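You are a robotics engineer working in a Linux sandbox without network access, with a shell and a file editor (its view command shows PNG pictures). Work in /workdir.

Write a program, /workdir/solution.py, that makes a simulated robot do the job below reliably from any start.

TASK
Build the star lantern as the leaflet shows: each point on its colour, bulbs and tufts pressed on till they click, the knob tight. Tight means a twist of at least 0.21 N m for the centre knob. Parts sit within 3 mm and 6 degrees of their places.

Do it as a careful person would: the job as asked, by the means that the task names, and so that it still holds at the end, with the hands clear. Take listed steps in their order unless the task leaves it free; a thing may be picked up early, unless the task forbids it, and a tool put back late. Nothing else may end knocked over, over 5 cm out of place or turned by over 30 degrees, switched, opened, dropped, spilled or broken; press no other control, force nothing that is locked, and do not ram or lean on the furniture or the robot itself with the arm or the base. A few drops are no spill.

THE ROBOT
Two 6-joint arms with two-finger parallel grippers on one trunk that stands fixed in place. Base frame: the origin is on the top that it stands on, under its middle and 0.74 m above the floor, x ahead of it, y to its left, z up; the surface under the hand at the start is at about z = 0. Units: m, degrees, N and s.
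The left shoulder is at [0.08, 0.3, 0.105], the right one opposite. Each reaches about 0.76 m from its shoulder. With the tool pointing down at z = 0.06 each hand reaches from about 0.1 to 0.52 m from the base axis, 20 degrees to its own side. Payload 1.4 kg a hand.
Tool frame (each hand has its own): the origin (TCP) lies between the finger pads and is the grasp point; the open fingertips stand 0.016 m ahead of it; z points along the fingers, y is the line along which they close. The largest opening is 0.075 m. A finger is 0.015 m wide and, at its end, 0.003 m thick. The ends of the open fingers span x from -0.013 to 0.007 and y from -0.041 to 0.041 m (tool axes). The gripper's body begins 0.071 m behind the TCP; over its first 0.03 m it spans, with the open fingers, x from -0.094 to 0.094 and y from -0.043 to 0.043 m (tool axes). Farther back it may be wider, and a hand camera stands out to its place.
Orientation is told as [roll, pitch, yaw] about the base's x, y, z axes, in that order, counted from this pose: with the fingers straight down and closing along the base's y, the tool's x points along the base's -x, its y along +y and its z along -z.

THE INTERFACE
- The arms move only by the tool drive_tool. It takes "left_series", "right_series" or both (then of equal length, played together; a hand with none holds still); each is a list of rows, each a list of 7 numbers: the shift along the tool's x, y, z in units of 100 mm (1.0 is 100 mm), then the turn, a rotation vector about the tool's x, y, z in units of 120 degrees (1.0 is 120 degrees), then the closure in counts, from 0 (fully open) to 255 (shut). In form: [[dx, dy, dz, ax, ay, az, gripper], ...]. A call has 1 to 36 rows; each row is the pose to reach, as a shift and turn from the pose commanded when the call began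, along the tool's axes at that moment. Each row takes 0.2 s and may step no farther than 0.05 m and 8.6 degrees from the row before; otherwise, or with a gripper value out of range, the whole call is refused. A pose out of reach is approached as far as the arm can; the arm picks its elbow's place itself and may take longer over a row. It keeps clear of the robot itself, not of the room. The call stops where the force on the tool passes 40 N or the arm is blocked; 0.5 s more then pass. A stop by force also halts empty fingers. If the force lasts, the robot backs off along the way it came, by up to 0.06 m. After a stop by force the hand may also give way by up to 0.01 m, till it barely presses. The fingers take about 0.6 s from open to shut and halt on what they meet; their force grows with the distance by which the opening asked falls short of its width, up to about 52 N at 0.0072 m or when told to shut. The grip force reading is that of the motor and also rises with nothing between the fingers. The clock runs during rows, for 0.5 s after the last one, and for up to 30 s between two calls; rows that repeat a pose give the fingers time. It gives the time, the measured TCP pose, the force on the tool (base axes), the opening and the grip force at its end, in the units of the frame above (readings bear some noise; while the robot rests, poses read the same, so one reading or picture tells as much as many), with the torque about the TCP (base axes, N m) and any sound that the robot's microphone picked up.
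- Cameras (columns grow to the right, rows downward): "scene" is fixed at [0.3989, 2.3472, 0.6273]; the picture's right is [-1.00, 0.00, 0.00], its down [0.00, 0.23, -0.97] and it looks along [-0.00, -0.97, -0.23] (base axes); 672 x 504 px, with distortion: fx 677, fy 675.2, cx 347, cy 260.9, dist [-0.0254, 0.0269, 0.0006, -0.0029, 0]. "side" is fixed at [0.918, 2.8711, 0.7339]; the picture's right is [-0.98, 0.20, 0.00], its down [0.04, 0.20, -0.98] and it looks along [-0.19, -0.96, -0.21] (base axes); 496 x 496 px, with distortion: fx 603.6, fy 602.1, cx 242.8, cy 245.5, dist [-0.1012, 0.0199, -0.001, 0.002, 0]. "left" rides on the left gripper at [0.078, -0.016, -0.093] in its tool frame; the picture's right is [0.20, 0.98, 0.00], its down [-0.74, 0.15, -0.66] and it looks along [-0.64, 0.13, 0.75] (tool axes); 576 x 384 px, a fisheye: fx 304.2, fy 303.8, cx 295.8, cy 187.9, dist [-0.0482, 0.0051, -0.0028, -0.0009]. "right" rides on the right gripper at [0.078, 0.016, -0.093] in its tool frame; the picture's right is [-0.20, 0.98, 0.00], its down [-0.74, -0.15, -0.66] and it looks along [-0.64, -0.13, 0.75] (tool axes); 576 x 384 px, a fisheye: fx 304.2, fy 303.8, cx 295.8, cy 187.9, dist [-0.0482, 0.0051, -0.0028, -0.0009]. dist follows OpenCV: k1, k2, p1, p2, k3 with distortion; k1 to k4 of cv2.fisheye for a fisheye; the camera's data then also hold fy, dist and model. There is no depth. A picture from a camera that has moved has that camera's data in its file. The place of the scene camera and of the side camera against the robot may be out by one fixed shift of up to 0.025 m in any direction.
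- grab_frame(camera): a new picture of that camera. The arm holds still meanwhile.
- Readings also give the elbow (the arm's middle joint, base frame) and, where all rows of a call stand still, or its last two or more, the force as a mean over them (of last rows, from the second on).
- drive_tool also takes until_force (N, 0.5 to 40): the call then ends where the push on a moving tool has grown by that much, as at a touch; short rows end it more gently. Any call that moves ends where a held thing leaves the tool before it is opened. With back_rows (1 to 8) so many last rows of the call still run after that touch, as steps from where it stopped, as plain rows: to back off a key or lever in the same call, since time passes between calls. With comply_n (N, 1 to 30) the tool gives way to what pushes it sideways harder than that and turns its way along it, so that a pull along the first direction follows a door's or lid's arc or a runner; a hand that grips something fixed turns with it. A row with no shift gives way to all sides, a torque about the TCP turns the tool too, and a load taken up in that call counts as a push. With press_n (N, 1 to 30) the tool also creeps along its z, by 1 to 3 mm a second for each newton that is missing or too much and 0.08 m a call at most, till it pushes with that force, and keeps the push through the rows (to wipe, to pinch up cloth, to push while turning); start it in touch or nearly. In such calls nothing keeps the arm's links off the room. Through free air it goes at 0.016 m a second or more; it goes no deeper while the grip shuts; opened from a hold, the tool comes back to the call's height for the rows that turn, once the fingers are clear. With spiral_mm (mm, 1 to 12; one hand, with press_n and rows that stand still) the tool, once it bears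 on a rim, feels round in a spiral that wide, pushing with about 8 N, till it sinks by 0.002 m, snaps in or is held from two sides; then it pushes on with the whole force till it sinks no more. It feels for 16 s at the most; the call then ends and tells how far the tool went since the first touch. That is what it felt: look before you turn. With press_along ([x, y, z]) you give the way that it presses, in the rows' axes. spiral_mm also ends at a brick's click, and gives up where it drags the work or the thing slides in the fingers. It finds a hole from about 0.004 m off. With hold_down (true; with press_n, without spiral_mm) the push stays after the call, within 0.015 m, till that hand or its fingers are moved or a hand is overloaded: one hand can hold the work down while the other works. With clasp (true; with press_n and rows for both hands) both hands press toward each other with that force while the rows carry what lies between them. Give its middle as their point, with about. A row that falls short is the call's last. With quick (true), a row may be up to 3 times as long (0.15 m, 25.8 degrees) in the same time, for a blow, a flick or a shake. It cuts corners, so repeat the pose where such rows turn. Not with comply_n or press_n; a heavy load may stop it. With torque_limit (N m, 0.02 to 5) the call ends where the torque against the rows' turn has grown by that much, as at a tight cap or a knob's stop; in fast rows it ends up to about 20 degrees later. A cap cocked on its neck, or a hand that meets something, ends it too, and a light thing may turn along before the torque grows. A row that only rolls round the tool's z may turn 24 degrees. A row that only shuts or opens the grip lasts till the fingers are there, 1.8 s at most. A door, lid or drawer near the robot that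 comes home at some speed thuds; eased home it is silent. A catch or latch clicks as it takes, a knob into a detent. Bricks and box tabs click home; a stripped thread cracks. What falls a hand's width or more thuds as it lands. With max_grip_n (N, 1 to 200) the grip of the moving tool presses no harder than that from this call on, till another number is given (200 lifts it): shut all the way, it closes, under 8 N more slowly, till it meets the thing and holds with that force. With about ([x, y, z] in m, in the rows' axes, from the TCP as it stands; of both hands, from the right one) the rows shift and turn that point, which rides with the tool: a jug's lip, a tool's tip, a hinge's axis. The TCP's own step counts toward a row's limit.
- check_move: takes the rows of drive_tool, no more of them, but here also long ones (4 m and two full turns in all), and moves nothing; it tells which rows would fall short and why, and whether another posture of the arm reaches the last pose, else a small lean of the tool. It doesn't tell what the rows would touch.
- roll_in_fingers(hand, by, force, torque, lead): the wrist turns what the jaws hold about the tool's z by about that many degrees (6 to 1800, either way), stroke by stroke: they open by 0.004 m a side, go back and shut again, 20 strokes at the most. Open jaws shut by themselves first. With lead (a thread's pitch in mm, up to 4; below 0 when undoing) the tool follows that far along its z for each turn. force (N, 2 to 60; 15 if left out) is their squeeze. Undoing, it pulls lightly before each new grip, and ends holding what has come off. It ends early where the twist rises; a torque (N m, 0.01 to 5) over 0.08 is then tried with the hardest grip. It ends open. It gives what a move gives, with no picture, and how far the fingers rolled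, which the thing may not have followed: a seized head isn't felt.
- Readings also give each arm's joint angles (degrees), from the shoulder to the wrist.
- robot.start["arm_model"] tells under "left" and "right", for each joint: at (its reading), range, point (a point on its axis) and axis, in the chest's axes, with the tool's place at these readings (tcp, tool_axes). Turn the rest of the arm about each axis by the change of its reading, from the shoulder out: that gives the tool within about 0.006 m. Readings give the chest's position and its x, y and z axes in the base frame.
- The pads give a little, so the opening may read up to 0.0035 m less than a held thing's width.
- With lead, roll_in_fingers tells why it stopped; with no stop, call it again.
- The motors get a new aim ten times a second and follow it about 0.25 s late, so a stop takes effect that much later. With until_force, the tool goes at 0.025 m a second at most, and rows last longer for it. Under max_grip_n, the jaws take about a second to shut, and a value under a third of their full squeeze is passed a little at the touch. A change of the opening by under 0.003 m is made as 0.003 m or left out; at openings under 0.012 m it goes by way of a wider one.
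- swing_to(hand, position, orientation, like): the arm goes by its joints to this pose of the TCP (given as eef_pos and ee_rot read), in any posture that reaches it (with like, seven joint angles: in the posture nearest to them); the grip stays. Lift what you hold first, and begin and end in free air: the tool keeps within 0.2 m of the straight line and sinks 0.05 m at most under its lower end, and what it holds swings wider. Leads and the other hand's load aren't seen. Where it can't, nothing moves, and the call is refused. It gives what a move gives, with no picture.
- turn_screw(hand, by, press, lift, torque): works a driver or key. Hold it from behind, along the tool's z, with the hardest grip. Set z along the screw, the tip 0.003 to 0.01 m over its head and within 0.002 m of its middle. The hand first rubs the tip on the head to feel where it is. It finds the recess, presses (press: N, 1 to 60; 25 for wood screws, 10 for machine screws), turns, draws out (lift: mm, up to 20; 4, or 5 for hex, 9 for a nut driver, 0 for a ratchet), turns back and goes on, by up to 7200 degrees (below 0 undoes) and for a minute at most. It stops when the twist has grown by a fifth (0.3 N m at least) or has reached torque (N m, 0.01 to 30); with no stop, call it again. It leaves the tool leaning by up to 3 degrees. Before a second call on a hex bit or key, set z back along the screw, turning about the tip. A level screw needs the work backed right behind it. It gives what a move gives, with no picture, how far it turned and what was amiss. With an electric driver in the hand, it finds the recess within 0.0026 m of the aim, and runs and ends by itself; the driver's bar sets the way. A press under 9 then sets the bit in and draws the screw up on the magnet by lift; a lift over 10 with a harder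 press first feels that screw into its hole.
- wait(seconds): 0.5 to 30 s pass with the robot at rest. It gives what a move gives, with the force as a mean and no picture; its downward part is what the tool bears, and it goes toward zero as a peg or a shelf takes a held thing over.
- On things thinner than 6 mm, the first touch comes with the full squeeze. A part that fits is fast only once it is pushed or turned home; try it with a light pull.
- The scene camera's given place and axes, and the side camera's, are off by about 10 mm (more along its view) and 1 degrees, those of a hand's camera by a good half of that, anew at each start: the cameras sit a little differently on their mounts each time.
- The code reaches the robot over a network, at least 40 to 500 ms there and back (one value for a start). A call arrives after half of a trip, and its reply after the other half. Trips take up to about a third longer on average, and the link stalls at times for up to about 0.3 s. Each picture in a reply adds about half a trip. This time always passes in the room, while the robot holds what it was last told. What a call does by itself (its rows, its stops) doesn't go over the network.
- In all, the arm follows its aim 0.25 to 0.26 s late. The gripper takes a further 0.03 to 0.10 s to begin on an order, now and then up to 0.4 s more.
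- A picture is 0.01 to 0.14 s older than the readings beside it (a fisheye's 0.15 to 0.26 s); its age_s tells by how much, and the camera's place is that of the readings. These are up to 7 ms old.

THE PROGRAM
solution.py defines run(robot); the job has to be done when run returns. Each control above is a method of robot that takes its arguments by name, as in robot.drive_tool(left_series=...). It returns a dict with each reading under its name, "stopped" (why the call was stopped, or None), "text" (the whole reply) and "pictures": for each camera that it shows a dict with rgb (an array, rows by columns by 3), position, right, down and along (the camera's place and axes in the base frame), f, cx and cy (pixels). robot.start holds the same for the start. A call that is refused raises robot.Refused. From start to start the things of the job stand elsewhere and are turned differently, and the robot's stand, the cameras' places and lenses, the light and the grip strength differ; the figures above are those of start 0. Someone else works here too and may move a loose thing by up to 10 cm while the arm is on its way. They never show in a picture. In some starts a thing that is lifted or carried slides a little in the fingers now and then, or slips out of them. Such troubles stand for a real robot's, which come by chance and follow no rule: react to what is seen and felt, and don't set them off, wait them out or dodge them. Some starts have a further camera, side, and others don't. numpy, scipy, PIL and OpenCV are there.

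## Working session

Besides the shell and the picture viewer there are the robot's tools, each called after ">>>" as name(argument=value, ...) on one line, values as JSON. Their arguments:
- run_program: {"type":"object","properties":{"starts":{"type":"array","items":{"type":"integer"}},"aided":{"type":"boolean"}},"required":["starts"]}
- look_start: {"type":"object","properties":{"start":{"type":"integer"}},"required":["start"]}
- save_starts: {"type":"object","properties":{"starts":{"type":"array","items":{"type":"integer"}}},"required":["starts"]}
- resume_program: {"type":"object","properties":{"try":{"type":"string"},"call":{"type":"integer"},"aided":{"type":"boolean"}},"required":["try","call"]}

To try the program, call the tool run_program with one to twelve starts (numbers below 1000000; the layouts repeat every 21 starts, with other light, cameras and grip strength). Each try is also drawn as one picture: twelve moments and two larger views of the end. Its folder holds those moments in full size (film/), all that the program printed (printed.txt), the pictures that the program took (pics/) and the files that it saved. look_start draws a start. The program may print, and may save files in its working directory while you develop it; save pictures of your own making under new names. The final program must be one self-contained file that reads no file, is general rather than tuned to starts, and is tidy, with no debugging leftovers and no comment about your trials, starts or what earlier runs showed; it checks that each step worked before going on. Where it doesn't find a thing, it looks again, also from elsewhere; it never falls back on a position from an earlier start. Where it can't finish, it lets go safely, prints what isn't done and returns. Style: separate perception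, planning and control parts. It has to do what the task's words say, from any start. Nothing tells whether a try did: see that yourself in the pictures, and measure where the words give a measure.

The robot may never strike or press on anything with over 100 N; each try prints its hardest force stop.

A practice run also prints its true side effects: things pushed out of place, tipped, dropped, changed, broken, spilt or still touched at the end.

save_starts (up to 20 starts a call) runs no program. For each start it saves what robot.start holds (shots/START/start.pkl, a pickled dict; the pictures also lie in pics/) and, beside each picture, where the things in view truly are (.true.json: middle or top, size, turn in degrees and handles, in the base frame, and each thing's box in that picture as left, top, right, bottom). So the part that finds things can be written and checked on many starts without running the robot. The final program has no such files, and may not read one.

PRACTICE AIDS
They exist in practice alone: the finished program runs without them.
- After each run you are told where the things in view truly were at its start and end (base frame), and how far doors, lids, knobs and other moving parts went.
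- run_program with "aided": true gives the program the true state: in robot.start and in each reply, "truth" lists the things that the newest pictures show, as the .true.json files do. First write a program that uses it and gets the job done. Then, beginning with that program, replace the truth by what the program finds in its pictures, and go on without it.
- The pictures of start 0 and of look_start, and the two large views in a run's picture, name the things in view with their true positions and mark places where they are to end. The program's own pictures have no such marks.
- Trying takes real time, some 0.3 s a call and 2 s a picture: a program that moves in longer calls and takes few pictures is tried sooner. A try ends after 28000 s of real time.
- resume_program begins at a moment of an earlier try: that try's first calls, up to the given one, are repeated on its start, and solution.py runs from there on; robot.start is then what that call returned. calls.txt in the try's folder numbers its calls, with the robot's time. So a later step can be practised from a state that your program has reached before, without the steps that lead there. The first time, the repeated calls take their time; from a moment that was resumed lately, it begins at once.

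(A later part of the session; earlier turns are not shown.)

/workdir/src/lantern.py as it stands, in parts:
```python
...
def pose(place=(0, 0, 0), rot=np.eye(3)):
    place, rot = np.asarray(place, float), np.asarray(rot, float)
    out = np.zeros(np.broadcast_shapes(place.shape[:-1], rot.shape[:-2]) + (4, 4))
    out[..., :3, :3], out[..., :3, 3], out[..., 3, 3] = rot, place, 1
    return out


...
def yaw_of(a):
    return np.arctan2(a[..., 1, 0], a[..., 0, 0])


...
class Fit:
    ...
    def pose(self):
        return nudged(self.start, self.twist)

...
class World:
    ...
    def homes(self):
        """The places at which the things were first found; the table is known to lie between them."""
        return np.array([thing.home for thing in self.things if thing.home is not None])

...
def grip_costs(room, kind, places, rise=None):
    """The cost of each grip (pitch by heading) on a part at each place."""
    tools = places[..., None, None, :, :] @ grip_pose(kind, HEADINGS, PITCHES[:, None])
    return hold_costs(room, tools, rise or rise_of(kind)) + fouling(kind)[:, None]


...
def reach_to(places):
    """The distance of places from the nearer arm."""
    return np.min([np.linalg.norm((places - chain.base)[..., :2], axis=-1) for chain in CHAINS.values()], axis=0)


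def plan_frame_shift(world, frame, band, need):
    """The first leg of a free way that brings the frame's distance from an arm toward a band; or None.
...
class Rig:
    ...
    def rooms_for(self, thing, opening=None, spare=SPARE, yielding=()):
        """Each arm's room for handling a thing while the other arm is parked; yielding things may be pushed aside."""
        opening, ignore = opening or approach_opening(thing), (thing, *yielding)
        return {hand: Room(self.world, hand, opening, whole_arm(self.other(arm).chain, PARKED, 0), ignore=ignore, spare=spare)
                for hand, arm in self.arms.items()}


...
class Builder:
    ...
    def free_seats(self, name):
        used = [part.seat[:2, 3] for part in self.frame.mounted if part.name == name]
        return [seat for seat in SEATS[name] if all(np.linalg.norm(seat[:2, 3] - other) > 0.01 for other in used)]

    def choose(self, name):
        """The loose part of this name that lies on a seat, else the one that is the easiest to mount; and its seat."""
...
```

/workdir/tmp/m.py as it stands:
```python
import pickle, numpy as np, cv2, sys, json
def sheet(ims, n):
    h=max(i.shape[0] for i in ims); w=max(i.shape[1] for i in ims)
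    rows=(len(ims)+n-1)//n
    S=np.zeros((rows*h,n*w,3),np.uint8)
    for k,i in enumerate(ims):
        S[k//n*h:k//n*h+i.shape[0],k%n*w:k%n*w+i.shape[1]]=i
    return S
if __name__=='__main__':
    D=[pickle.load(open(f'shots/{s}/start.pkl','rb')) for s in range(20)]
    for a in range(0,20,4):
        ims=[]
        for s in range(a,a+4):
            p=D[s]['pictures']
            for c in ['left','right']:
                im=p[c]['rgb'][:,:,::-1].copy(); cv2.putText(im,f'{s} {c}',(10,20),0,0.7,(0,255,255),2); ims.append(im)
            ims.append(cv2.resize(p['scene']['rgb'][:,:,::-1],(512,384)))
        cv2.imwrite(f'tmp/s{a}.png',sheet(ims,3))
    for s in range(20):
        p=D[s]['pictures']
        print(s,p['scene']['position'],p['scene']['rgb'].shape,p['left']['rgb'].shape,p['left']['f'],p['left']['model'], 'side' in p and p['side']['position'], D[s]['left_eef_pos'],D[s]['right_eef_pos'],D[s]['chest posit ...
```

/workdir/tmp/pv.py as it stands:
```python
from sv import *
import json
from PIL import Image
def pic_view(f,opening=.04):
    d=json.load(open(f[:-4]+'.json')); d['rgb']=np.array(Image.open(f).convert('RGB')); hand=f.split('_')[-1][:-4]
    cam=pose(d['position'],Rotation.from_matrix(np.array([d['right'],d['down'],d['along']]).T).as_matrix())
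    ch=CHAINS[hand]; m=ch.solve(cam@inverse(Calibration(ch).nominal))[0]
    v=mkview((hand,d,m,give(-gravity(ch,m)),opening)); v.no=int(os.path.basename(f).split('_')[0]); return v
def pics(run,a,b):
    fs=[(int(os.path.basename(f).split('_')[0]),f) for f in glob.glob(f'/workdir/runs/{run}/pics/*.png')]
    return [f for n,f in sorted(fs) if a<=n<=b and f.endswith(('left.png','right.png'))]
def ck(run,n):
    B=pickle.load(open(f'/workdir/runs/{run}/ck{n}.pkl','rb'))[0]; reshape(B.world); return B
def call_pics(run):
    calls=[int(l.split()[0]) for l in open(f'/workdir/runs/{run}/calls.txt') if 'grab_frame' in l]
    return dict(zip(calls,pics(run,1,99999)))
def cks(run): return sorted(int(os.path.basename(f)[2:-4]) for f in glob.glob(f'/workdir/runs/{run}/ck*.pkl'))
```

```bash
cd /workdir && cat tmp/u11.py; cat tmp/cs.py | head -80; cat parts/50_room.py
```

```text
from cs import *
import time
run='052_start261'; c=[n for n in cks(run) if n<=503][-1]; B=ck(run,c); W=B.world
pt=[t for t in W.things if t.name=='blue point'][0]; goal=B.frame.pose@SEATS['blue point'][0]
rng=np.random.default_rng(1)
for k in range(14):
    rest=[r for r in pt.shape.rests if abs(r[2,2])<.5][rng.integers(5)]
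    xy=[(.36,0),(.45,-.08),(.3,-.1),(.55,-.08)][k%4]; yaw=rng.uniform(0,6.28)
    pt.pose=flat_pose(*xy,yaw)@rest; out=[]; t0=time.time()
    for i in range(4):
        rooms=B.rig.rooms_for(pt); p=plan_transfer(W,rooms,rooms,pt,goal)
        if p is None: out.append('NONE'); break
        out.append(f'{p.hand} {p.pitch/DEG:.0f} c{p.cost:.1f}')
        if p.staging is None: break
        pt.pose=p.staging
    print(xy,'handle',round(bearing((flat_pose(*xy,yaw)@rest)[:3,2])/DEG),out,f'{time.time()-t0:.0f}s')
from pv import *
from m import sheet
def draw(W,v,text=''):
    im=np.ascontiguousarray(np.asarray(v.raw[1]['rgb'])[:,:,::-1])
    for t in W.things:
        if t.pose is None or t.kind in('leaflet','block') or (t.holder and t.holder!=v.hand): continue
        P=W.relative(v,t)[0]; pts=apply(P,t.shape.edges(inverse(P)[:3,3])[0]); ok=~hidden(apply(inverse(P),pts),inverse(P)[:3,3],t.shape.faces); ok[ok]=~W.cover(v,t)(pts[ok]) if ok.any() else False
        for u in v.picture.project(pts[ok&(pts[:,2]>0)]): cv2.circle(im,(int(u[0]*16),int(u[1]*16)),12,(255,0,255),-1,cv2.LINE_AA,4)
    cv2.putText(im,text,(3,14),0,.5,(0,255,255),1); return im
if __name__=='__main__':
    ims=[]
    for f in sys.argv[1:]:
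        W,raw,i=pickle.load(open('/workdir/runs/'+f,'rb')); reshape(W); v=mkview(raw); ims.append(draw(W,v,f[-20:])); print(f,v.motors/DEG,v.lag/DEG,W.arms[v.hand].errors[6:24]/DEG)
    cv2.imwrite('a.png',sheet(ims,2))


# =============================================================================
# Planning: free room and routes
# =============================================================================

# Balls that fill one finger, row by row: z, first and last x, distance from the pad, radius (mm).
FINGER_ROWS = ((11.5, -6, 6, 1.5, 2.5), (6, -10, 5, 2, 3), (-1, -16, 4, 3, 3.5), (-9, -22, 3, 4, 4.5),
               (-19, -29, 1, 6, 6.5), (-31, -38, -1, 9, 9), (-45, -48, -4, 12, 11.5), (-63, -80, -5, 14, 14))
JOINT_EFFORT = np.array([2, 2, 1.5, 1, 0.7, 0.5])
SPARE = 3 * MM


def hand_balls(side, opening, coarse=False):
    """Balls (x, y, z, radius) that fill the hand, in the tool's axes."""
    balls = [(x, s * (opening / MM / 2 + y), z, r) for z, back, front, y, r in FINGER_ROWS for s in (-1, 1)
             for x in np.linspace(back, front, int((front - back) / (1.6 * r)) + 2)]
    if coarse:
        balls = [(-10, 0, -20, 55), (-50, 0, -55, 60)]
    balls += [(x, y, -84, 24) for x in (-72, -44, -12) for y in (-24, 24)]
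    balls += [(-44, 0, -125, 33), (-44, 0, -165, 35), (79, -16 * side, -94, 19), (50, -10 * side, -112, 18), (12, 0, -120, 20)]
    return np.array(balls) * MM


def load_balls(thing, held):
    """Small balls on the underside and the corners of a thing that has the pose held in the tool's axes."""
    points = apply(held, np.vstack([cover_of(thing.shape.corners), thing.shape.corners[::3]]))
    return np.c_[points, np.zeros(len(points))]


def arm_balls(chain, angles, carried):
    """Centres and radii of the balls that the tool carries, followed by those of the arm."""
    places, rots = chain.links(angles)
    motor = rots[3][..., 0] * 0.06
    arm = [places[3], places[3] + motor, places[3] - motor] + [places[1] + (places[2] - places[1]) * s for s in (1, 0.66, 0.33, 0)]
    centres = np.concatenate([apply(pose(places[4], rots[5]), carried[:, :3]), np.stack(arm, -2)], -2)
    return centres, np.r_[carried[:, 3], 0.04, 0.035, 0.035, 0.045, 0.04, 0.04, 0.05]


def whole_arm(chain, angles, opening):
    """Centres and radii of balls that roughly fill an arm from its foot to its fingers."""
    centres, radii = arm_balls(chain, angles, hand_balls(chain.side, opening, coarse=True))
    shoulder, elbow = chain.links(angles)[0][:2]
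    upper = np.vstack([np.linspace(chain.base * [1, 1, 0], shoulder, 3), np.linspace(shoulder, elbow, 6)[1:-1]])
    return np.vstack([centres, upper]), np.r_[radii, np.full(len(upper), 0.038)]


def from_segment(points, a, b):
    a, b = np.asarray(a, float)[..., None, :], np.asarray(b, float)[..., None, :]
    share = np.clip(((points - a) * (b - a)).sum(-1) / ((b - a) ** 2).sum(-1), 0, 1)
    return np.linalg.norm(points - a - share[..., None] * (b - a), axis=-1)


class Room:
    """The room that one arm has among the things, the other arm and the robot's body.

    The arm keeps above floor, and near the trunk for as long as the wall is not found.
    A grip has to leave a gap of spare to all things.
    """

    ENOUGH, NEAR = 0.035, np.array([0.39, 0.43])

    def __init__(self, world, hand, opening, other, load=None, ignore=(), floor=0.0, spare=SPARE):
        self.arm, self.other, self.floor, self.spare = world.arms[hand], other, floor, spare
        self.walled = any(thing.kind == "leaflet" and thing.pose is None for thing in world.things)
        self.carried = hand_balls(self.arm.chain.side, opening)
        self.laden, self.margin = load is not None, 0.022 if load is None else 0.017
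        if self.laden:
            self.carried = np.vstack([self.carried, load])
        self.obstacles = [(thing.shape, thing.pose) for thing in world.standing() if thing not in ignore]

    def body_gap(self, angles):
        """The distance from the robot's own body, by a rough model of it."""
        chain = self.arm.chain
        centres, radii = arm_balls(chain, angles, self.carried)
        places = chain.links(angles)[0]
        own = np.minimum(from_segment(centres, chain.base * [1, 1, 0], chain.base) - 0.045,
                         from_segment(centres, places[0], places[1]) - 0.042)
        own[..., -4:] = 1
        plates = np.linalg.norm((np.abs(centres * [1, chain.side, 1] - [0.06, 0.3, 0]) - [0.035, 0.1, 0.02]).clip(0), axis=-1)
        mast = np.minimum(from_segment(centres, (-0.007, 0, 0), (-0.007, 0, 0.055)) - 0.05,
                          from_segment(centres, (0, 0, 0.05), (-0.18, 0, 0.6)) - 0.028)
        return (np.minimum(np.minimum(own, plates), mast) - radii).min(-1)

    def gap(self, angles):
        """The distance from the table, the things and the other arm, up to ENOUGH."""
        centres, radii = arm_balls(self.arm.chain, angles, self.carried)
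        points, radii = apply(self.arm.base, centres.reshape(-1, 3)), np.tile(radii, len(centres))
        gaps = np.minimum(points[:, 2] - radii - self.floor, self.ENOUGH)
        if self.walled:
            gaps = np.minimum(gaps, (self.NEAR - np.abs(points[:, :2])).min(1) - radii)
        for shape, place in self.obstacles:
            near = np.flatnonzero(np.linalg.norm(points - place[:3, 3], axis=1) < shape.extent + radii + self.ENOUGH)
            local = apply(inverse(place), points[near])
            low = local[:, 2] < shape.height + radii[near] + self.ENOUGH
            near, local = near[low], local[low]
            for faces in shape.faces if len(near) else ():
                gaps[near] = np.minimum(gaps[near], (local @ faces[:, :3].T + faces[:, 3]).max(1) - radii[near])
        for centre, radius in zip(*self.other):
            gaps = np.minimum(gaps, np.linalg.norm(points - centre, axis=1) - radii - radius - 0.02)
        return gaps.reshape(len(centres), -1).min(1)

    def clearance(self, angles):
        return np.minimum(self.gap(angles), self.body_gap(angles))

    def any_nodes(self, start, goal, spread, rng):
        """Joint values scattered round the straight way."""
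        chain = self.arm.chain
        nodes = start + (goal - start) * rng.uniform(-0.2, 1.2, (400, 1)).clip(0, 1)
        nodes += rng.normal(0, spread, (400, 6)) * rng.uniform(0.3, 1, (400, 1)) * [0.6, 1, 1, 1, 1, 1]
        return np.clip(nodes, np.maximum(chain.low + 6 * DEG, [-9, -9, 28 * DEG, -9, -1.2, -9]),
                       np.minimum(chain.high - 6 * DEG, [9, 9, 9, 9, 1.2, 9]))

    def level_nodes(self, start, goal, rng):
        """Joint values round the straight way at which the tool leans as at the goal, and is not much higher."""
        chain = self.arm.chain
        ends, tools = chain.tool(np.array([start, goal])), chain.tool(self.any_nodes(start, goal, 0.4, rng).repeat(3, 0))
        tools[:, 2, 3] = rng.uniform(ends[:, 2, 3].min(), ends[:, 2, 3].max() + 0.06, len(tools))
        tools[:, :3, :3] = turn(2, bearing(tools[:, :3, 1]) - bearing(ends[1, :3, 1])) @ ends[1, :3, :3]
        nodes, margins = chain.solve(tools)
        return nodes[margins > 2 * DEG]

    def route(self, start, goal, rng):
        """Joint waypoints of a short free way from start to goal, or None. A load stays level if it can."""
        ends = np.array([start, goal])
        slack, ups = self.clearance(ends) - 0.002, self.arm.chain.tool(ends)[:, 2, :3]

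        def free(a, b, lean):
            steps = np.linspace(a, b, int(np.abs(a - b).max() / (2 * DEG)) + 2)
            if np.linalg.norm(self.arm.chain.tool(steps)[:, 2, :3] - ups[1], axis=1).max() > np.linalg.norm(ups[0] - ups[1]) + lean:
                return False
            relief = slack + 0.06 * np.abs(steps[:, None] - ends).max(2)
            return np.all(self.clearance(steps) > np.minimum(relief.min(1), self.margin))

        for spread, lean in [(None, 10 * DEG), (None, 20 * DEG)] * self.laden + [(0.25, np.inf), (0.5, np.inf), (0.8, np.inf)]:
            if free(start, goal, lean):
                return ends
            nodes = self.any_nodes(start, goal, spread, rng) if spread else self.level_nodes(start, goal, rng)
            nodes = np.vstack([ends, nodes[self.clearance(nodes) > self.margin + 0.005][:120]])
            way = shortest_way(nodes, partial(free, lean=lean))
            if way is not None:
                return way
        return None


def shortest_way(nodes, free):
    """The shortest chain of joint values from the first node to the second whose every step is free; or None."""
    lengths = np.linalg.norm((nodes[:, None] - nodes) * JOINT_EFFORT, axis=2) ** 1.1 + 0.1
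    proven = set()
    for _ in range(120):
        before = dijkstra(lengths, indices=1, return_predecessors=True)[1]
        way = [0]
        while way[-1] != 1 and before[way[-1]] >= 0:
            way.append(before[way[-1]])
        if way[-1] != 1:
            break
        for a, b in sorted(set(itertools.pairwise(way)) - proven):
            if not free(nodes[a], nodes[b]):
                lengths[a, b] = lengths[b, a] = 0
                break
            proven.add((a, b))
        else:
            return nodes[way]
    return None
```

```bash
cd /workdir && cat src/devkit.py; grep -a "^ *\(==\|!!\|set down\|touch\|drawn\)" runs/053_start268/log.txt | uniq -c | tail -40; ls runs/053_start268/
```

```text
import sys,os,pickle,time,traceback; sys.path[:0]=['/workdir/tmp','/workdir/src']
from lantern import *
import lantern, lay
np.set_printoptions(precision=2,suppress=True,linewidth=190)
KIND={'star frame':'frame','lantern bulb':'bulb','tinsel tuft':'tuft','centre knob':'knob','centre rosette':'rosette'}
SHOW6=np.array([1000]*3+[1/DEG]*3)
def start_no(): return int(os.getcwd().split('start')[-1].split('_')[0])
def tpose(t):
    a=np.radians(t['yaw']); c=np.array(t['centre']); n=t['name']
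    if n=='star frame': return flat_pose(c[0],c[1],a+np.pi/2)@pose([-.0065,0,0])
    P=flat_pose(c[0],c[1],a,max(t['foot_top_z'][0],0))
    return P@pose([-.0191,0,0]) if 'point' in n else P
def true_things(s):
    out=[]
    for t in lay.things(s%21):
        n=t['name']
        if 'point' in n: c=n.split()[0]; th=Thing('point',point_shape(c),c)
        elif n in KIND: th=Thing(KIND[n],globals()[KIND[n]+'_shape']())
        else: continue
        th.true=tpose(t); out.append(th)
    return out
def true_world(s):
    T=true_things(s); W=World(T+[Thing('leaflet',leaflet_shape()),Thing('block',block_shape())])
    for t in T: W.put(t,t.true,np.array([1,1,.2,.002*1000,.002*1000,10*(not t.shape.round)])*MM)
    fr=[t for t in T if t.kind=='frame'][0]; W.put(W.things[-2],fr.true@pose([.19,0,0]),np.zeros(6))
    b=np.array([t.true[:3,3] for t in T if t.kind=='bulb']).reshape(-1,3)
    if len(b)>1: d=b[0]-b[1]; W.put(W.things[-1],flat_pose(*b.mean(0)[:2],bearing(d)),np.zeros(6))
    return W
VERB=[2]; RAW=[]; QUIET=[0]; CALLS=[0]
def _v(self):
    r=self.robot.grab_frame(camera=self.hand); d=r["pictures"][self.hand]; v=self.state(Picture(d))
    v.no=CALLS[0]; RAW.append((self.hand,d,v.motors,v.lag,v.opening)); v.raw=RAW[-1]; del RAW[:-3]; watch(r.get('truth')); TR[0]=r.get('truth'); return v
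Arm.view=_v
TRUTH={}
def watch(truth):
    if isinstance(truth,dict): truth=truth.get('things',[])
    for t in truth or []:
        n=t['name']; c=np.array(t['centre']); old=TRUTH.setdefault(n,[])
        if all(np.linalg.norm(c-o)>.008 for o in old):
            if old and (t['foot_top_z'][0]<.008 or t['tilt']>12) and (len(old)>=5 or n.split()[1] not in('bulb','tuft')): print('   TRUTH',n,t['centre'],t['yaw'],'tilt',t['tilt'],t['foot_top_z'])
            old.append(c)
def compare(W,s):
    T=true_things(s); fr=W.things[0]; A=[t for t in T if t.kind=='frame'][0].true@inverse(fr.pose); out=[]
    for t in W.things:
        if t.kind in('frame','block'): continue
        if t.pose is None: out.append(t.name+' MISSING'); continue
        if t.kind=='leaflet': rel=inverse(fr.pose)@t.pose; out.append(f'leaflet {rel[:2,3]} {yaw_of(rel)/DEG:.0f}'); continue
        e=min([np.linalg.norm((A@t.pose-u.true)[:2,3])*1000 for u in T if u.name==t.name]+[999]); out.append(f'{t.name[:4]} {e:.0f}')
    print('SURVEY',', '.join(out))
def log(*a,level=1):
    if level<=VERB[0]: print(' '*2*level+' '.join(f'{x:.2f}' if isinstance(x,float) and abs(x)>.1 else f'{x:.4f}' if isinstance(x,float) else str(x) for x in a),f'@{CALLS[0]}' if str(a[0])[:2] in('==','!!') else '')
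def log_seat(arm,thing,seat,tag='seat'):
    p=arm.tool@thing.pose if thing.holder else thing.pose; R=turn(2,bearing(arm.tool[:3,1])-np.pi/2) if arm else np.eye(3); d=difference(p,seat)
    print(f'  {tag} {thing.kind}',both(R.T)@d*SHOW6*[1,1,1,1,1,not thing.shape.round])
class Counting:
    def __init__(s,robot): s._r=robot; s.start=robot.start; s.Refused=robot.Refused
    def __getattr__(s,k):
        f=getattr(s._r,k)
        def g(**kw):
            CALLS[0]+=1; r=f(**kw)
            for l in r['text'].splitlines():
                if l.startswith('heard'): print('   ',l,f'@{CALLS[0]}')
            return r
        return g
def checkpoint(B):
    rig=B.rig; rb=rig.robot; rig.robot=None
    rig.view=None
    for a in rig.arms.values(): a.robot=None
    for v in rig.samples.values(): v.picture.__dict__.pop('colours',None); v.picture.image=v.picture.image[:,:,:1].astype(np.uint8); v.raw=None
    pickle.dump((B,CALLS[0]),open(f'ck{CALLS[0]}.pkl','wb')); rig.robot=rb
    for a in rig.arms.values(): a.robot=rb
    print(f'checkpoint {CALLS[0]} left {len(B.steps)} cpu {time.process_time():.0f}')
def restore(robot,path):
    B,CALLS[0]=pickle.load(open(path,'rb')); B.rig.robot=rb=Counting(robot)
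    for a in B.rig.arms.values(): a.robot=rb
    reshape(B.world)
    return B
def reshape(W):
    for t,u in zip(W.things,kit()): t.shape=u.shape
def begin(robot):
    if robot.start['t']>0: return restore(robot,open('/workdir/tmp/resume.txt').read().strip())
    B=Builder(Rig(Counting(robot),World(kit()))); look_round(B.rig); compare(B.world,start_no()); checkpoint(B); return B
def overlay(view,fit,text):
    im=cv2.resize(np.asarray(view.raw[1]['rgb'])[:,:,::-1],None,fx=3,fy=3,interpolation=cv2.INTER_CUBIC)
    px=getattr(fit,'pixels',view.picture.project(apply(fit.pose,fit.shape.corners)))
    for u in px: cv2.circle(im,(int((u[0]*3+1)*16),int((u[1]*3+1)*16)),20,(255,0,255),-1,cv2.LINE_AA,4)
    c=(px.min(0)+px.max(0))/2*3; h=max(np.ptp(px,axis=0).max()*3*.7,110); M=np.array([[-190/h,0,190+c[0]*190/h],[0,-190/h,190+c[1]*190/h]])
    im=cv2.warpAffine(cv2.GaussianBlur(im,(0,0),max(h/500,.3)),M,(380,380)); cv2.putText(im,text,(3,14),0,.45,(0,255,255),1); return im
SHOW=[lambda thing,fit: not fit.good]
def log_fit(world,view,thing,fit):
    if QUIET[0]: return
    if VERB[0]>=2 or not fit.good: print(f'   fit #{view.no} {thing.name} good{int(fit.good)} m{fit.match:.2f} t{fit.tint:.2f} n{fit.count}',fit.twist*SHOW6)
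    n=f'{view.no:04d}_{thing.name.replace(" ","")}'
    if not fit.good: pickle.dump((world,view.raw,world.things.index(thing)),open(f'case_{n}.pkl','wb'))
    if SHOW[0](thing,fit): cv2.imwrite(f'fit_{n}.png',overlay(view,fit,f'{view.no} {thing.name} m{fit.match:.2f} t{fit.tint:.2f} n{fit.count}'))
_find=lantern.find
OFFERS=[None]
def log_offers(offers): OFFERS[0]=offers
lantern.log_offers=log_offers
TR=[None]
def log_views(world,views,thing,area): pickle.dump((world,[v.raw for v in views],world.things.index(thing),area,TR[0]),open(f'insp_{CALLS[0]:04d}.pkl','wb'))
lantern.log_views=log_views
def _f(world,views,things,area=AREA,fallen=False):
    QUIET[0]=1; miss=[t for t in things if t.pose is None]; t0=time.process_time(); r=_find(world,views,things,area,fallen); QUIET[0]=0
    if miss: print('   find',things[0].name,len(views),'views',[np.r_[t.pose[:3,3]*1000,lean_of(t.pose)/DEG].round() for t in miss if t.pose is not None] if fallen else '',r,np.array(sorted([o[0] for o in OFFERS[0]])[::-1][:len(miss)+2]),f'{time.process_time()-t0:.0f}s')
    return r
def log_move(arm,before,at,sense):
    free=sys._getframe(2).f_code.co_name
    held=[t.kind for t in arm.world.things if t.holder==arm.hand]
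    with open('moves.pkl','ab') as f: pickle.dump((CALLS[0],arm.hand,held,free,before,at,arm.angles,sense,arm.command,arm.motors,arm.learnt.copy()),f)
lantern.log_move=log_move
lantern.find=_f; lantern.log=log; lantern.log_fit=log_fit; lantern.log_seat=log_seat; lantern.log_step=checkpoint
def whole(robot):
    B=begin(robot)
    try: B.build(); print('DONE')
    except (Trouble,robot.Refused) as e: print('GIVE UP',e,B.steps)
    B.let_go()
def main(robot,body):
    out=sys.stdout; sys.stdout=open('log.txt','w',buffering=1)
    try: body(robot)
    except Exception: traceback.print_exc(file=sys.stdout); print(traceback.format_exc()[-300:],file=out)
    sys.stdout=out
DROP=[False]; DRNG=np.random.default_rng(5); LAST=[None]
_rows=Arm.rows; _drive=Arm.drive
def _r(self,start,commands):
    out=_rows(self,start,commands); rows=out[self.hand+'_series']
    if DROP[0] is True and len(rows)>7 and any(t.holder==self.hand for t in self.world.things) and sys._getframe(4).f_code.co_name=="travel":
        k=int(DRNG.integers(0,len(rows)-5)); c=closure_for(self.opening+.008)
        for r in rows[k:]: r[6]=c
        print('   DROP at row',k,'of',len(rows),self.chain.tool(commands[min(k+2,len(rows)-1)])[:3,3]); DROP[0]='done'
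    return out
def _d(self,commands,**kw):
    _drive(self,commands,**kw)
    if DROP[0]=='done':
        DROP[0]=False; self.fingers(0); raise Trouble('dropped on purpose')
      1   == bulb left cost 1.80 pitch 15 [0.23 0.2 ]  @45
      1   == bulb left cost 1.70 pitch 20 [0.31 0.17]  @85
      1   == bulb right cost 2.10 pitch 30 [0.35 0.16]  @130
      1   == bulb left cost 2.20 pitch 30 [0.27 0.19]  @158
      1   == bulb right cost 2.40 pitch 35 [0.19 0.21]  @191
      1   == yellow point right cost 0.50 pitch 20 [ 0.26 -0.1 ]  @226
      1   == slide right [ 0.47 -0.04] [-25. -25.   0.] @259
      1   == draw right [ 0.76 -0.05] [-90. -60.   0.] @279
      1   touch [-13.69  -5.23  48.3 ] 
      1   drawn [-90. -60.   0.] [-91.27 -57.81  -0.  ] 47.75 
      1   == red point right cost 8.90 pitch 55 [ 0.67 -0.11] [ 0.25 -0.11] @288
      1   !! TROUBLE stopped in row 11 (right hand): the held thing left the tool; the commanded pose is now the measured one @301
      1   !! knocked away [] @312
      1   !! TROUBLE the red point is out of reach @320
      1   !! TROUBLE the red point is out of reach @323
      1   !! TROUBLE the red point is out of reach @325
      1   !! TROUBLE the red point is out of reach @327
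      1   !! TROUBLE the red point is out of reach @329
      1   !! TROUBLE the red point is out of reach @331
      1   !! TROUBLE the red point is out of reach @333
      1   !! TROUBLE the red point is out of reach @335
      1   !! TROUBLE the red point is out of reach @337
      1   !! TROUBLE the red point is out of reach @339
      1   !! TROUBLE the red point is out of reach @341
      1   !! TROUBLE the red point is out of reach @343
      1   !! TROUBLE the red point is out of reach @345
      1   !! TROUBLE the red point is out of reach @347
      1   !! TROUBLE the red point is out of reach @349
      1   !! TROUBLE the red point is out of reach @351
      1   !! TROUBLE the red point is out of reach @353
      1   !! TROUBLE the red point is out of reach @355
      1   !! TROUBLE the red point is out of reach @357
      1   !! TROUBLE the red point is out of reach @359
      1   !! TROUBLE the red point is out of reach @361
calls.txt
case_0206_bulb.pkl
ck129.pkl
ck157.pkl
ck190.pkl
ck226.pkl
ck259.pkl
ck44.pkl
ck85.pkl
film
film.png
fit_0206_bulb.png
insp_0320.pkl
log.txt
moves.pkl
pics
printed.txt
solution.py
```

```bash
cd /workdir/tmp && cat > u12.py <<'E'
from cs import *
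B=ck('053_start253',1007); W=B.world
print('frame',B.frame.pose[:3,3],yaw_of(B.frame.pose)/DEG,'reach',reach_to(B.frame.pose[:3,3]))
for t in W.things:
    if t not in B.frame.mounted and t.pose is not None: print(t.name,t.pose[:3,3],yaw_of(t.pose)/DEG)
print('homes',W.homes[:,:2].T)
part,seat=B.choose('tuft'); goal=B.frame.pose@seat; print('goal',goal[:3,3])
for h,room in B.rig.rooms_for(part).items():
    c=grip_costs(room,'tuft',goal).min(1); print(h,[(round(p/DEG),round(x,1)) for p,x in zip(PITCHES,c) if np.isfinite(x)])
for need in (1,2,4,8,20): print(need,plan_frame_shift(W,B.frame,BEST_REACH,need))
for n in (850,880,908,933):
    B=ck('053_start253',n); print(n,B.frame.pose[:2,3],[ (B.frame.pose@s)[:2,3] for s in B.free_seats('tuft')])
E
python u12.py; grep -a "fit #10[2-3]\|TRUTH" ../runs/053_start253/log.txt | grep -a "tuft" | tail; cat ../runs/053_start253/printed.txt | head -20
```

```text
frame [ 0.45 -0.08  0.  ] -92.14595431154922 reach 0.45179373774856313
frame [ 0.45 -0.08  0.  ] -92.14595431154922
leaflet [ 0.53 -0.26  0.  ] -88.611564476426
block [0.24 0.13 0.  ] -23.00455914029902
tuft [ 0.23  0.01 -0.  ] -5.656118487254472e-09
homes [[ 0.51  0.53  0.24  0.77  0.18  0.72  0.75  0.28  0.07  0.09  0.04  0.16  0.3   0.24  0.15  0.16  0.28  0.24  0.2   0.32]
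 [-0.06 -0.26  0.13 -0.05 -0.21  0.07 -0.18 -0.13 -0.13  0.15  0.07 -0.05  0.02  0.01  0.04  0.16  0.11  0.13  0.14  0.09]]
goal [ 0.58 -0.04  0.01]
left [(40, np.float64(3.4)), (45, np.float64(3.5)), (50, np.float64(4.5)), (55, np.float64(6.1))]
right [(45, np.float64(6.8))]
1 None
2 None
4 None
8 None
20 None
850 [ 0.47 -0.08] [array([ 0.55, -0.19]), array([ 0.6 , -0.04]), array([0.48, 0.06]), array([ 0.35, -0.03]), array([ 0.39, -0.19])]
880 [ 0.47 -0.08] [array([ 0.55, -0.19]), array([ 0.6 , -0.04]), array([0.48, 0.06]), array([ 0.35, -0.03])]
908 [ 0.47 -0.08] [array([ 0.55, -0.19]), array([ 0.6 , -0.04]), array([0.48, 0.06])]
933 [ 0.47 -0.08] [array([ 0.6 , -0.04]), array([0.48, 0.06])]
   fit #1021 tuft good1 m0.62 t0.81 n40 [-0.53 -0.44  3.72 -0.9  -1.71  0.64]
   fit #1023 tuft good1 m0.72 t0.81 n39 [ 0.23 -0.14  0.2  -0.92  0.07 -0.99]
   fit #1030 tuft good1 m0.80 t0.90 n50 [-0.06 -0.41  0.83 -0.05  0.15  0.6 ]
```

View /workdir/runs/053_start268/film.png

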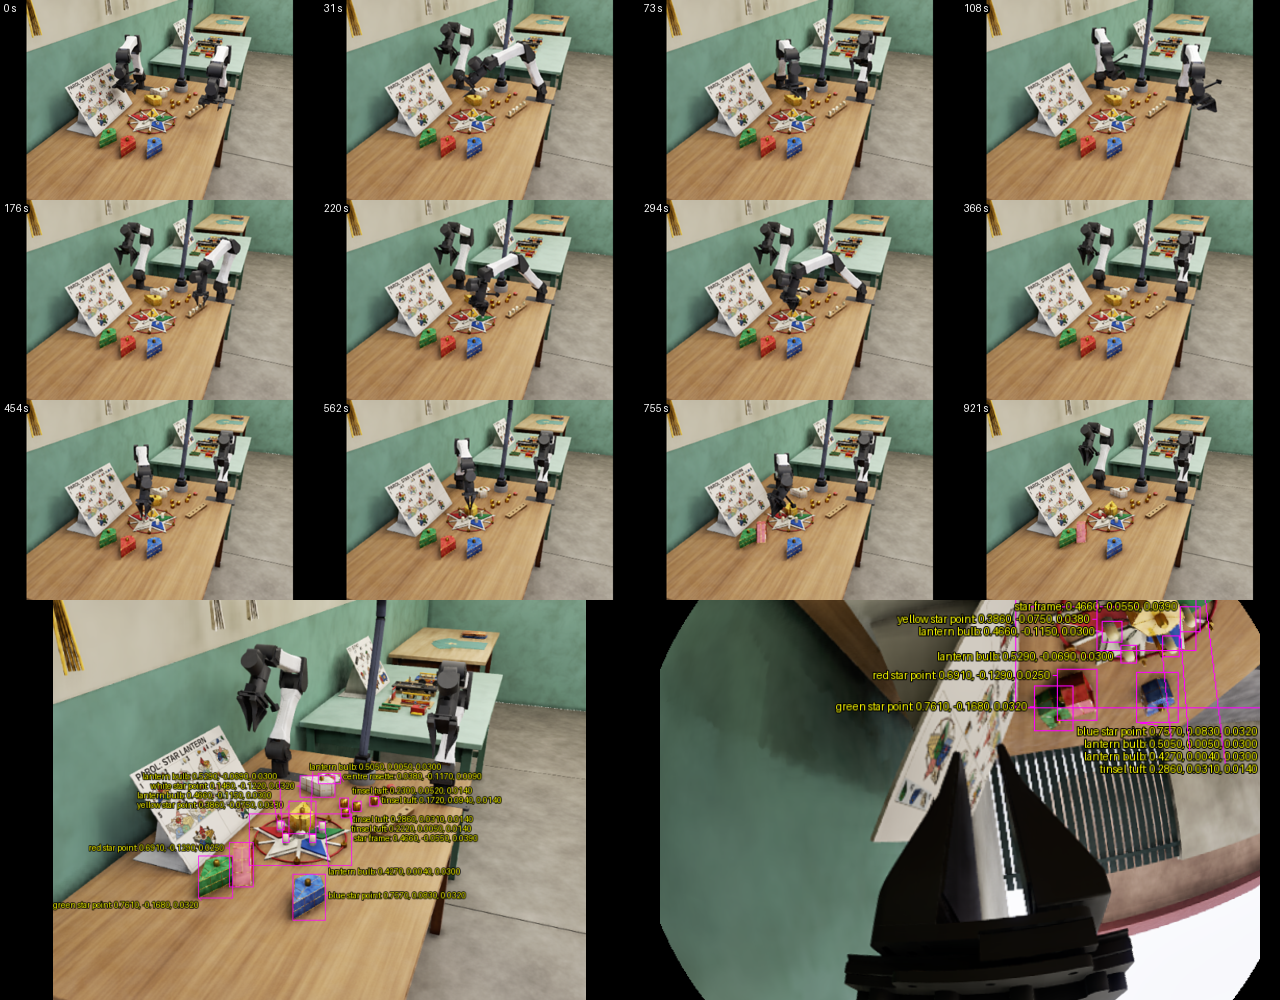

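```bash
cd /workdir && sed -n '/^class Chain/,$p' parts/10_geometry.py; cat parts/60_control.py parts/65_rig.py
```

```text
class Chain:
    """Kinematics of one arm. Joint values count in the sense of the link axes."""

    LIFT, UPPER, FORE = np.array([0.02, 0, 0]), np.array([0, 0, 0.264]), np.array([-0.06, 0, 0.245])
    WRIST, TOOL = np.array([0, 0, 0.074]), np.array([0.044, 0, 0.1663])
    AXES, RESERVE = (2, 1, 1, 1, 0, 2), np.array([1, 1, 1, 3.5, 1, 1]) * DEG

    def __init__(self, side):
        self.side = side
        self.base = np.array([0.06, 0.3 * side, 0.105])
        self.sense = np.array([-side, 1, 1, 1, -side, -side])
        ends = np.array([[-148, -88, 2, -88, -88, -118], [173, 118, 175, 88, 88, 118]]) * DEG * self.sense
        self.low, self.high = ends.min(0), ends.max(0)

    def links(self, q):
        """Places of shoulder, elbow, two wrist joints and tool; axes of the six links."""
        rots = list(itertools.accumulate((turn(a, q[..., i]) for i, a in enumerate(self.AXES)), np.matmul))
        steps = [rots[0] @ self.LIFT, rots[1] @ self.UPPER, rots[2] @ self.FORE, rots[3] @ self.WRIST, rots[5] @ self.TOOL]
        return self.base + np.cumsum(steps, axis=0), rots

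    def tool(self, q):
        places, rots = self.links(q)
        return pose(places[-1], rots[-1])

    def jacobian(self, q, point=None):
        """Twist of a point that rides with the tool, per unit of each joint."""
        places, rots = self.links(q)
        axes = np.array([rot[:, a] for rot, a in zip(rots, self.AXES)])
        pivots = np.vstack([self.base, places[:4], places[3]])
        return np.vstack([np.cross(axes, (places[4] if point is None else point) - pivots).T, axes.T])

    def solve(self, tool, offset=0.0):
        """Joint values for tool poses, and the angle left to the nearest limit of motors that read less by offset."""
        rot = tool[..., :3, :3]
        wrist = tool[..., :3, 3] - rot @ self.TOOL - self.base
        q1 = bearing(wrist)
        rest = turn(2, -q1) @ rot
        total = np.arctan2(rest[..., 0, 2], rest[..., 2, 2]) % (2 * np.pi)
        r = np.hypot(wrist[..., 0], wrist[..., 1]) - self.LIFT[0] - self.WRIST[2] * np.sin(total)
        z = wrist[..., 2] - self.WRIST[2] * np.cos(total)
        a, b = self.UPPER[2], np.linalg.norm(self.FORE)
        bend = np.arccos(np.clip((r * r + z * z - a * a - b * b) / (2 * a * b), -1, 1))
        q2 = np.arctan2(r, z) - np.arctan2(b * np.sin(bend), a + b * np.cos(bend))
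        q3 = bend + np.arctan2(-self.FORE[0], self.FORE[2])
        q5 = -np.arcsin(np.clip(rest[..., 1, 2], -1, 1))
        q = np.stack([q1, q2, q3, wrap(total - q2 - q3), q5, np.arctan2(rest[..., 1, 0], rest[..., 1, 1])], -1)
        return q, np.minimum((np.minimum(q - offset - self.low, self.high - q + offset) - self.RESERVE).min(-1), bend / 3 - DEG)


CHAINS = {"left": Chain(1), "right": Chain(-1)}


# =============================================================================
# Control
# =============================================================================

FRICTION = np.array([0.35, 0.24, 0.53, 0.65, 0.75, 0.75]) * DEG
FRICTION_PER_LOAD = np.array([0, 0.138, 0.08, 0.27, 0.28, 0]) * DEG
SAG = np.array([0, 0.06, 0.02, 0.025, 0, 0])
AIM_SCATTER = np.array([0.4, 0.6, 0.8, 0.5, 0.3, 0.3]) * DEG
OPENINGS, CLOSURES = (0, 0.008, 0.016, 0.028, 0.04, 0.057, 0.075), (255, 230, 200, 160, 120, 60, 0)
ROW_SHIFT, ROW_TURN, MOST_ROWS = 0.046, 8 * DEG, 36
# Elbow angles under which the arm takes longer to come to rest, and under which it sways.
STRETCHED, STRAIGHT = 35 * DEG, 25 * DEG


class Trouble(Exception):
    """A step did not go as planned; doubted is a thing that has to be looked for anew."""

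    def __init__(self, text, doubted=None):
        super().__init__(text)
        self.doubted = doubted


class Missing(Trouble):
    """A thing is not where it was."""

    def __init__(self, thing):
        super().__init__(f"the {thing.name} is not where it was", thing)


def friction(weight):
    """How far a joint's command has to lead before the joint moves."""
    return FRICTION + FRICTION_PER_LOAD * np.abs(weight)


def straightness(angles):
    """By how much the elbow is too straight for the arm to stand still."""
    return np.maximum(STRAIGHT - angles[:, 2], 0)


def closure_for(opening):
    return float(np.interp(opening, OPENINGS, CLOSURES))


class Arm:
    """Drives one arm by its joints, with the friction and the give of each allowed for."""

    def __init__(self, robot, hand, world):
        self.robot, self.hand, self.world = robot, hand, world
        self.calibration, self.chain = world.arms[hand], CHAINS[hand]
        self.command = self.joints_in(robot.start)
        self.links = self.command - give(-gravity(self.chain, self.command))
        self.closure, self.clicks = 0, 0
        self.learnt = np.zeros((3, 6))
        self.read(robot.start)

    def joints_in(self, reply):
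        rot = Rotation.from_euler("xyz", reply[f"{self.hand}_ee_rot"], degrees=True).as_matrix() @ DOWN
        return self.chain.solve(pose(reply[f"{self.hand}_eef_pos"], rot))[0]

    def read(self, reply):
        """Takes in a reply; a link stays where it was for as long as the slack of its joint allows."""
        self.reply, self.motors, self.opening = reply, self.joints_in(reply), reply[f"{self.hand}_opening"]
        self.clicks += any(line.startswith("heard:") and ("snap" in line or "click" in line) for line in reply["text"].splitlines())
        weight, lead = gravity(self.chain, self.motors), self.command - self.motors
        limit = np.maximum(friction(weight), np.abs(lead) - AIM_SCATTER)
        most, least = (give(STIFFNESS * np.clip(lead + s * AIM_SCATTER, -limit, limit) - weight) for s in (1, -1))
        self.links = np.clip(self.links, self.motors - most, self.motors - least)
        self.world.follow(self.hand, self.motors)

    @property
    def angles(self):
        return self.motors + self.calibration.lead(self.motors - self.links)

    @property
    def tool(self):
        return self.calibration.tool(self.angles)

    def state(self, picture=None):
        return View(self.hand, picture, self.motors, self.motors - self.links, self.opening)

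    def view(self):
        return self.state(Picture(self.robot.grab_frame(camera=self.hand)["pictures"][self.hand]))

    def twist_about(self, point):
        """The torque on the tool about the upright axis through a point."""
        force, torque = (self.reply[f"{self.hand}_wrist_{name}"] for name in ("force", "torque"))
        return torque[2] + np.cross(self.tool[:3, 3] - point, force)[2]

    def rows(self, start, commands):
        """The rows of one call that lead from the command start through these commands."""
        moves = inverse(self.chain.tool(start)) @ self.chain.tool(np.array(commands))
        turns = Rotation.from_matrix(moves[:, :3, :3]).as_rotvec() / (120 * DEG)
        return {f"{self.hand}_series": np.c_[moves[:, :3, 3] * 10, turns, np.full(len(moves), self.closure)].tolist()}

    def steps_between(self, a, b, speed=1.0):
        """How many rows it takes from one set of joint values to another."""
        tools = self.chain.tool(np.linspace(a, b, 9))
        steps = np.array([difference(p, q) for p, q in itertools.pairwise(tools)]).reshape(-1, 2, 3)
        return int((8 * np.linalg.norm(steps, axis=2) / (ROW_SHIFT, ROW_TURN)).max() / speed) + 1

    def drive(self, commands, **options):
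        """Plays joint commands, a row each."""
        commands = np.clip(commands, self.chain.low + DEG / 2, self.chain.high - DEG / 2)
        commands = np.vstack([np.linspace(a, b, self.steps_between(a, b) + 1)[1:]
                              for a, b in itertools.pairwise([self.command, *commands])])
        for part in np.array_split(commands, (len(commands) - 1) // MOST_ROWS + 1):
            reply = self.robot.drive_tool(**self.rows(self.command, part), **options)
            self.command = self.joints_in(reply) if reply["stopped"] else part[-1]
            self.read(reply)
            if reply["stopped"]:
                log("STOP", reply["stopped"])
                self.regain()
                raise Trouble(reply["stopped"])

    def regain(self):
        """Makes the robot's commanded pose the one where the arm stands."""
        self.command, self.learnt[0] = self.motors, 0
        with suppress(self.robot.Refused):
            self.read(self.robot.swing_to(hand=self.hand, position=list(self.reply[f"{self.hand}_eef_pos"]),
                                          orientation=list(self.reply[f"{self.hand}_ee_rot"])))

    def command_for(self, angles, sense=0, load=0.0):
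        """The command that brings the links to angles, each moving in its sense, against a load on the joints."""
        weight = gravity(self.chain, angles)
        lead = sense * friction(weight) + self.learnt[sense, range(6)] + (load - SAG * weight) / STIFFNESS
        return angles - self.calibration.lead(give(STIFFNESS * lead - weight)) + lead

    def follow(self, path, hold=2, load=lambda angles: 0.0):
        """Carries the links through path, a row for each of its points; returns the sense of their last steps."""
        at, commands = self.angles, []
        for angles in path:
            sense = np.where(np.abs(angles - at) > 0.02 * DEG, np.sign(angles - at), 0).astype(int)
            at = np.where(sense, angles, at)
            commands.append(self.command_for(at, sense, load(at)))
        before = self.angles  # dev
        sluggish = min(self.angles[2], np.min(path, axis=0)[2]) < STRETCHED
        self.drive(commands + commands[-1:] * (hold + 4 * sluggish))
        log_move(self, before, at, sense)
        return sense

    def travel(self, waypoints, speed=0.8):
        """Goes by way of these joint values; returns whether the robot has let the arm get about as far as the last."""
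        self.learnt[0] = 0
        self.follow(np.vstack([np.linspace(a, b, self.steps_between(a, b, speed) + 1)[1:] for a, b in itertools.pairwise(waypoints)]))
        if np.any(np.abs(self.command - self.motors) > friction(gravity(self.chain, self.motors)) + 2.5 * DEG):
            log("SHORT", (self.command - self.motors) / DEG)
            self.regain()
        return np.abs(self.angles - waypoints[-1]).max() < 12 * DEG

    def line(self, goal):
        """Moves the tool straight to a pose."""
        start = self.tool
        twist = difference(goal, start)
        count = int(max(np.linalg.norm(twist[:3]) / 0.008, np.linalg.norm(twist[3:]) / (4 * DEG))) + 2
        self.follow(self.calibration.solve(np.array([nudged(start, twist * s) for s in np.arange(1, count + 1) / count]))[0])

    def aim(self, point, goal, with_yaw=False):
        """Joint values at which a point of the tool lies as in the tool pose goal, by shoulder and wrist alone."""
        angles, target = self.angles, apply(goal, point[None])[0]
        axes, joints = ([0, 1, 2, 5], [1, 3, 4, 5]) if with_yaw else ([0, 1, 2], [1, 3, 4])
        for _ in range(3):
            tool = self.calibration.tool(angles)
            miss = np.r_[target - apply(tool, point[None])[0], difference(goal, tool)[3:]]
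            slopes = self.chain.jacobian(angles, apply(self.chain.tool(angles), point[None])[0])
            angles[joints] += np.linalg.solve(slopes[axes][:, joints], miss[axes])
        return angles

    def miss(self, point, goal, with_yaw=False):
        """How far off its goal the point would come down by the shoulder alone."""
        step = (self.aim(point, goal, with_yaw) - self.angles)[3:]
        slopes = self.chain.jacobian(self.angles, apply(self.chain.tool(self.angles), point[None])[0])[:, 3:]
        return np.linalg.norm(np.r_[slopes[:2] @ step, with_yaw * 0.05 * slopes[5] @ step])

    def settle(self, point, goal, tolerance, with_yaw=False):
        """Trims the wrist until the shoulder alone will bring the point down on its goal; learns what each joint needs."""
        for _ in range(14):
            if self.miss(point, goal, with_yaw) < tolerance:
                return
            step = (self.aim(point, goal, with_yaw) - self.angles) * [0, 0, 0, 1, 1, 1]
            step[np.abs(step) * [0, 0, 0, 0.22, 0.17, 0.07] < tolerance / 2] = 0
            before = self.angles  # dev
            target = self.angles + 0.85 * step
            sense = self.follow([target])
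            error = np.where(sense, 0.2 * np.clip(target - self.angles, -0.6 * DEG, 0.6 * DEG), 0.7 * (target - self.angles))
            self.learnt[sense, range(6)] = np.clip(self.learnt[sense, range(6)] + error, -2 * DEG, 2 * DEG)
            log("trim", step[3:] / DEG, (self.angles - before) / DEG, self.learnt[:, 2:5].ravel() / DEG, level=2)

    def dip(self, shoulder, rows=3):
        """Turns the shoulder alone to an angle."""
        self.follow(np.linspace(self.angles, self.angles + (shoulder - self.angles[1]) * np.eye(6)[1], rows + 1)[1:])

    def lower(self, point, goal, tolerance):
        """Dips a point of the tool to its height in the tool pose goal, aiming deeper by what it has fallen short."""
        short = 0.0
        for _ in range(3):
            self.dip(self.aim(point, shifted(goal, -UP * short))[1])
            above = apply(self.tool - goal, point[None])[0, 2]
            if above < tolerance:
                return
            short += min(above - tolerance / 2, 0.005)

    def pressing(self, point, force):
        """The joint torques, by posture, with which a point of the tool pushes straight down."""
        return lambda angles: -force * self.chain.jacobian(angles, apply(self.chain.tool(angles), point[None])[0])[2]

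    def push(self, point, goal, force, **options):
        """Pushes down with a point of the tool, where the tool pose goal has it. A stop only ends the push."""
        angles = self.aim(point, goal)
        with suppress(Trouble):
            self.drive([self.command_for(angles, 0, self.pressing(point, force)(angles))] * 3, **options)

    def rise(self, height):
        """Lifts the tool straight up, by as much of a height as the arm can."""
        tools = np.array([shifted(self.tool, UP * height * share) for share in (1, 0.75, 0.5, 0.25)])
        angles, margins = self.calibration.solve(tools)
        self.line(tools[np.lexsort((straightness(angles), margins <= 0))[0]])

    def rest(self):
        self.drive([self.command_for(self.angles)] * 3)

    def fingers(self, opening, **options):
        """Sets the fingers while the links stay where they are."""
        self.closure = closure_for(opening)
        self.drive([self.command_for(self.angles)] * 6, **options)


PARKED = np.array([0, -35, 105, 70, 0, 0]) * DEG
TRAVEL_FLOOR, SEARCH_FLOOR, LANTERN_HEIGHT = 0.02, 0.07, 0.085
NUDGE = np.array([MM, MM, 0, 0, 0, 0.5 * DEG])


def parked(arm):
    return np.abs(arm.angles - PARKED).max() < 12 * DEG


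class Rig:
    """Both arms among the things: moves that keep clear, and looks that keep the world up to date."""

    def __init__(self, robot, world):
        self.robot, self.world = robot, world
        self.arms = {hand: Arm(robot, hand, world) for hand in CHAINS}
        self.frame, self.leaflet, self.block = map(world.one, ("frame", "leaflet", "block"))
        self.rng = np.random.default_rng(0)
        self.samples, self.view = {}, None

    def other(self, arm):
        return next(other for other in self.arms.values() if other is not arm)

    def held(self, arm):
        return next((thing for thing in self.world.things if thing.holder == arm.hand), None)

    def room(self, arm, floor=TRAVEL_FLOOR):
        other, held = self.other(arm), self.held(arm)
        if self.frame.pose is None and self.frame.mounted:
            floor = LANTERN_HEIGHT
        balls = whole_arm(other.chain, other.angles, other.opening)
        return Room(self.world, arm.hand, arm.opening, balls, held and load_balls(held, held.pose), floor=floor)

    def go(self, arm, choices, floor=TRAVEL_FLOOR):
        """Takes the arm to the first of these joint values that it gets to."""
        room = self.room(arm, floor)
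        for angles in choices[:4]:
            route = room.route(arm.angles, angles, self.rng)
            if route is not None and arm.travel(route):
                return
        raise Trouble("there is no free way for the arm")

    def hover(self, arm, tool):
        """Takes the hand to a little above a tool pose."""
        angles, margins = arm.calibration.solve(np.array([shifted(tool, UP * h) for h in (0.04, 0.025, 0.012, 0)]))
        angles = angles[(margins > DEG) & (self.room(arm).body_gap(angles) > 0)]
        self.go(arm, angles[np.argsort(straightness(angles), kind="stable")])

    def face(self, arm, thing, sample):
        """Turns the arm's camera on a thing; sample is a view by it with the hand as it is."""
        self.go(arm, lookouts_on(self.world, self.room(arm, SEARCH_FLOOR), sample, arm.angles, thing, self.rng), SEARCH_FLOOR)

    def look(self, arm, *things):
        """Takes a picture and fits these things and the lantern in it; returns the fits of the first one's landmarks."""
        self.view = arm.view()
        landmarks = [t for t in self.frame.landmarks if t.pose is not None and expected(self.world, self.view, t)]
        fits = {thing: track(self.world, self.view, thing) for thing in dict.fromkeys((*landmarks, *things))}
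        return [fits[thing] for thing in things[0].landmarks if thing in fits]

    def sees(self, arm, *things):
        """Whether a new picture bears out the first of these things."""
        return any(fit.good for fit in self.look(arm, *things))

    def watch(self, arm, *things):
        """Looks at the work in hand, and gives it up if two pictures show that the first of these things has gone."""
        for _ in range(2):
            if max((fit.match for fit in self.look(arm, *things) if fit.count > 20), default=1) > 0.35:
                return
        raise Missing(things[0])

    def verify(self, arm, thing, *others):
        """Makes sure that a thing is where it is thought to be, if need be from elsewhere; returns whether the arm has stayed."""
        for attempt in range(4):
            if attempt > 1:
                self.face(arm, thing, self.view)
            self.world.loosen(thing, NUDGE / 2 if thing is self.frame and not attempt else 4 * NUDGE)
            if self.sees(arm, thing, *others):
                return attempt < 2
        raise Missing(thing)

    def approach(self, arm, tool, thing, *others):
        """Takes the hand over the pose tool() and makes sure of the thing there."""
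        self.hover(arm, tool())
        if not self.verify(arm, thing, *others):
            self.hover(arm, tool())

    def park(self, arm, floor=TRAVEL_FLOOR):
        if not parked(arm):
            self.go(arm, [PARKED] * 3, floor)

    def rooms_for(self, thing, opening=None, spare=SPARE, yielding=()):
        """Each arm's room for handling a thing while the other arm is parked; yielding things may be pushed aside."""
        opening, ignore = opening or approach_opening(thing), (thing, *yielding)
        return {hand: Room(self.world, hand, opening, whole_arm(self.other(arm).chain, PARKED, 0), ignore=ignore, spare=spare)
                for hand, arm in self.arms.items()}
```

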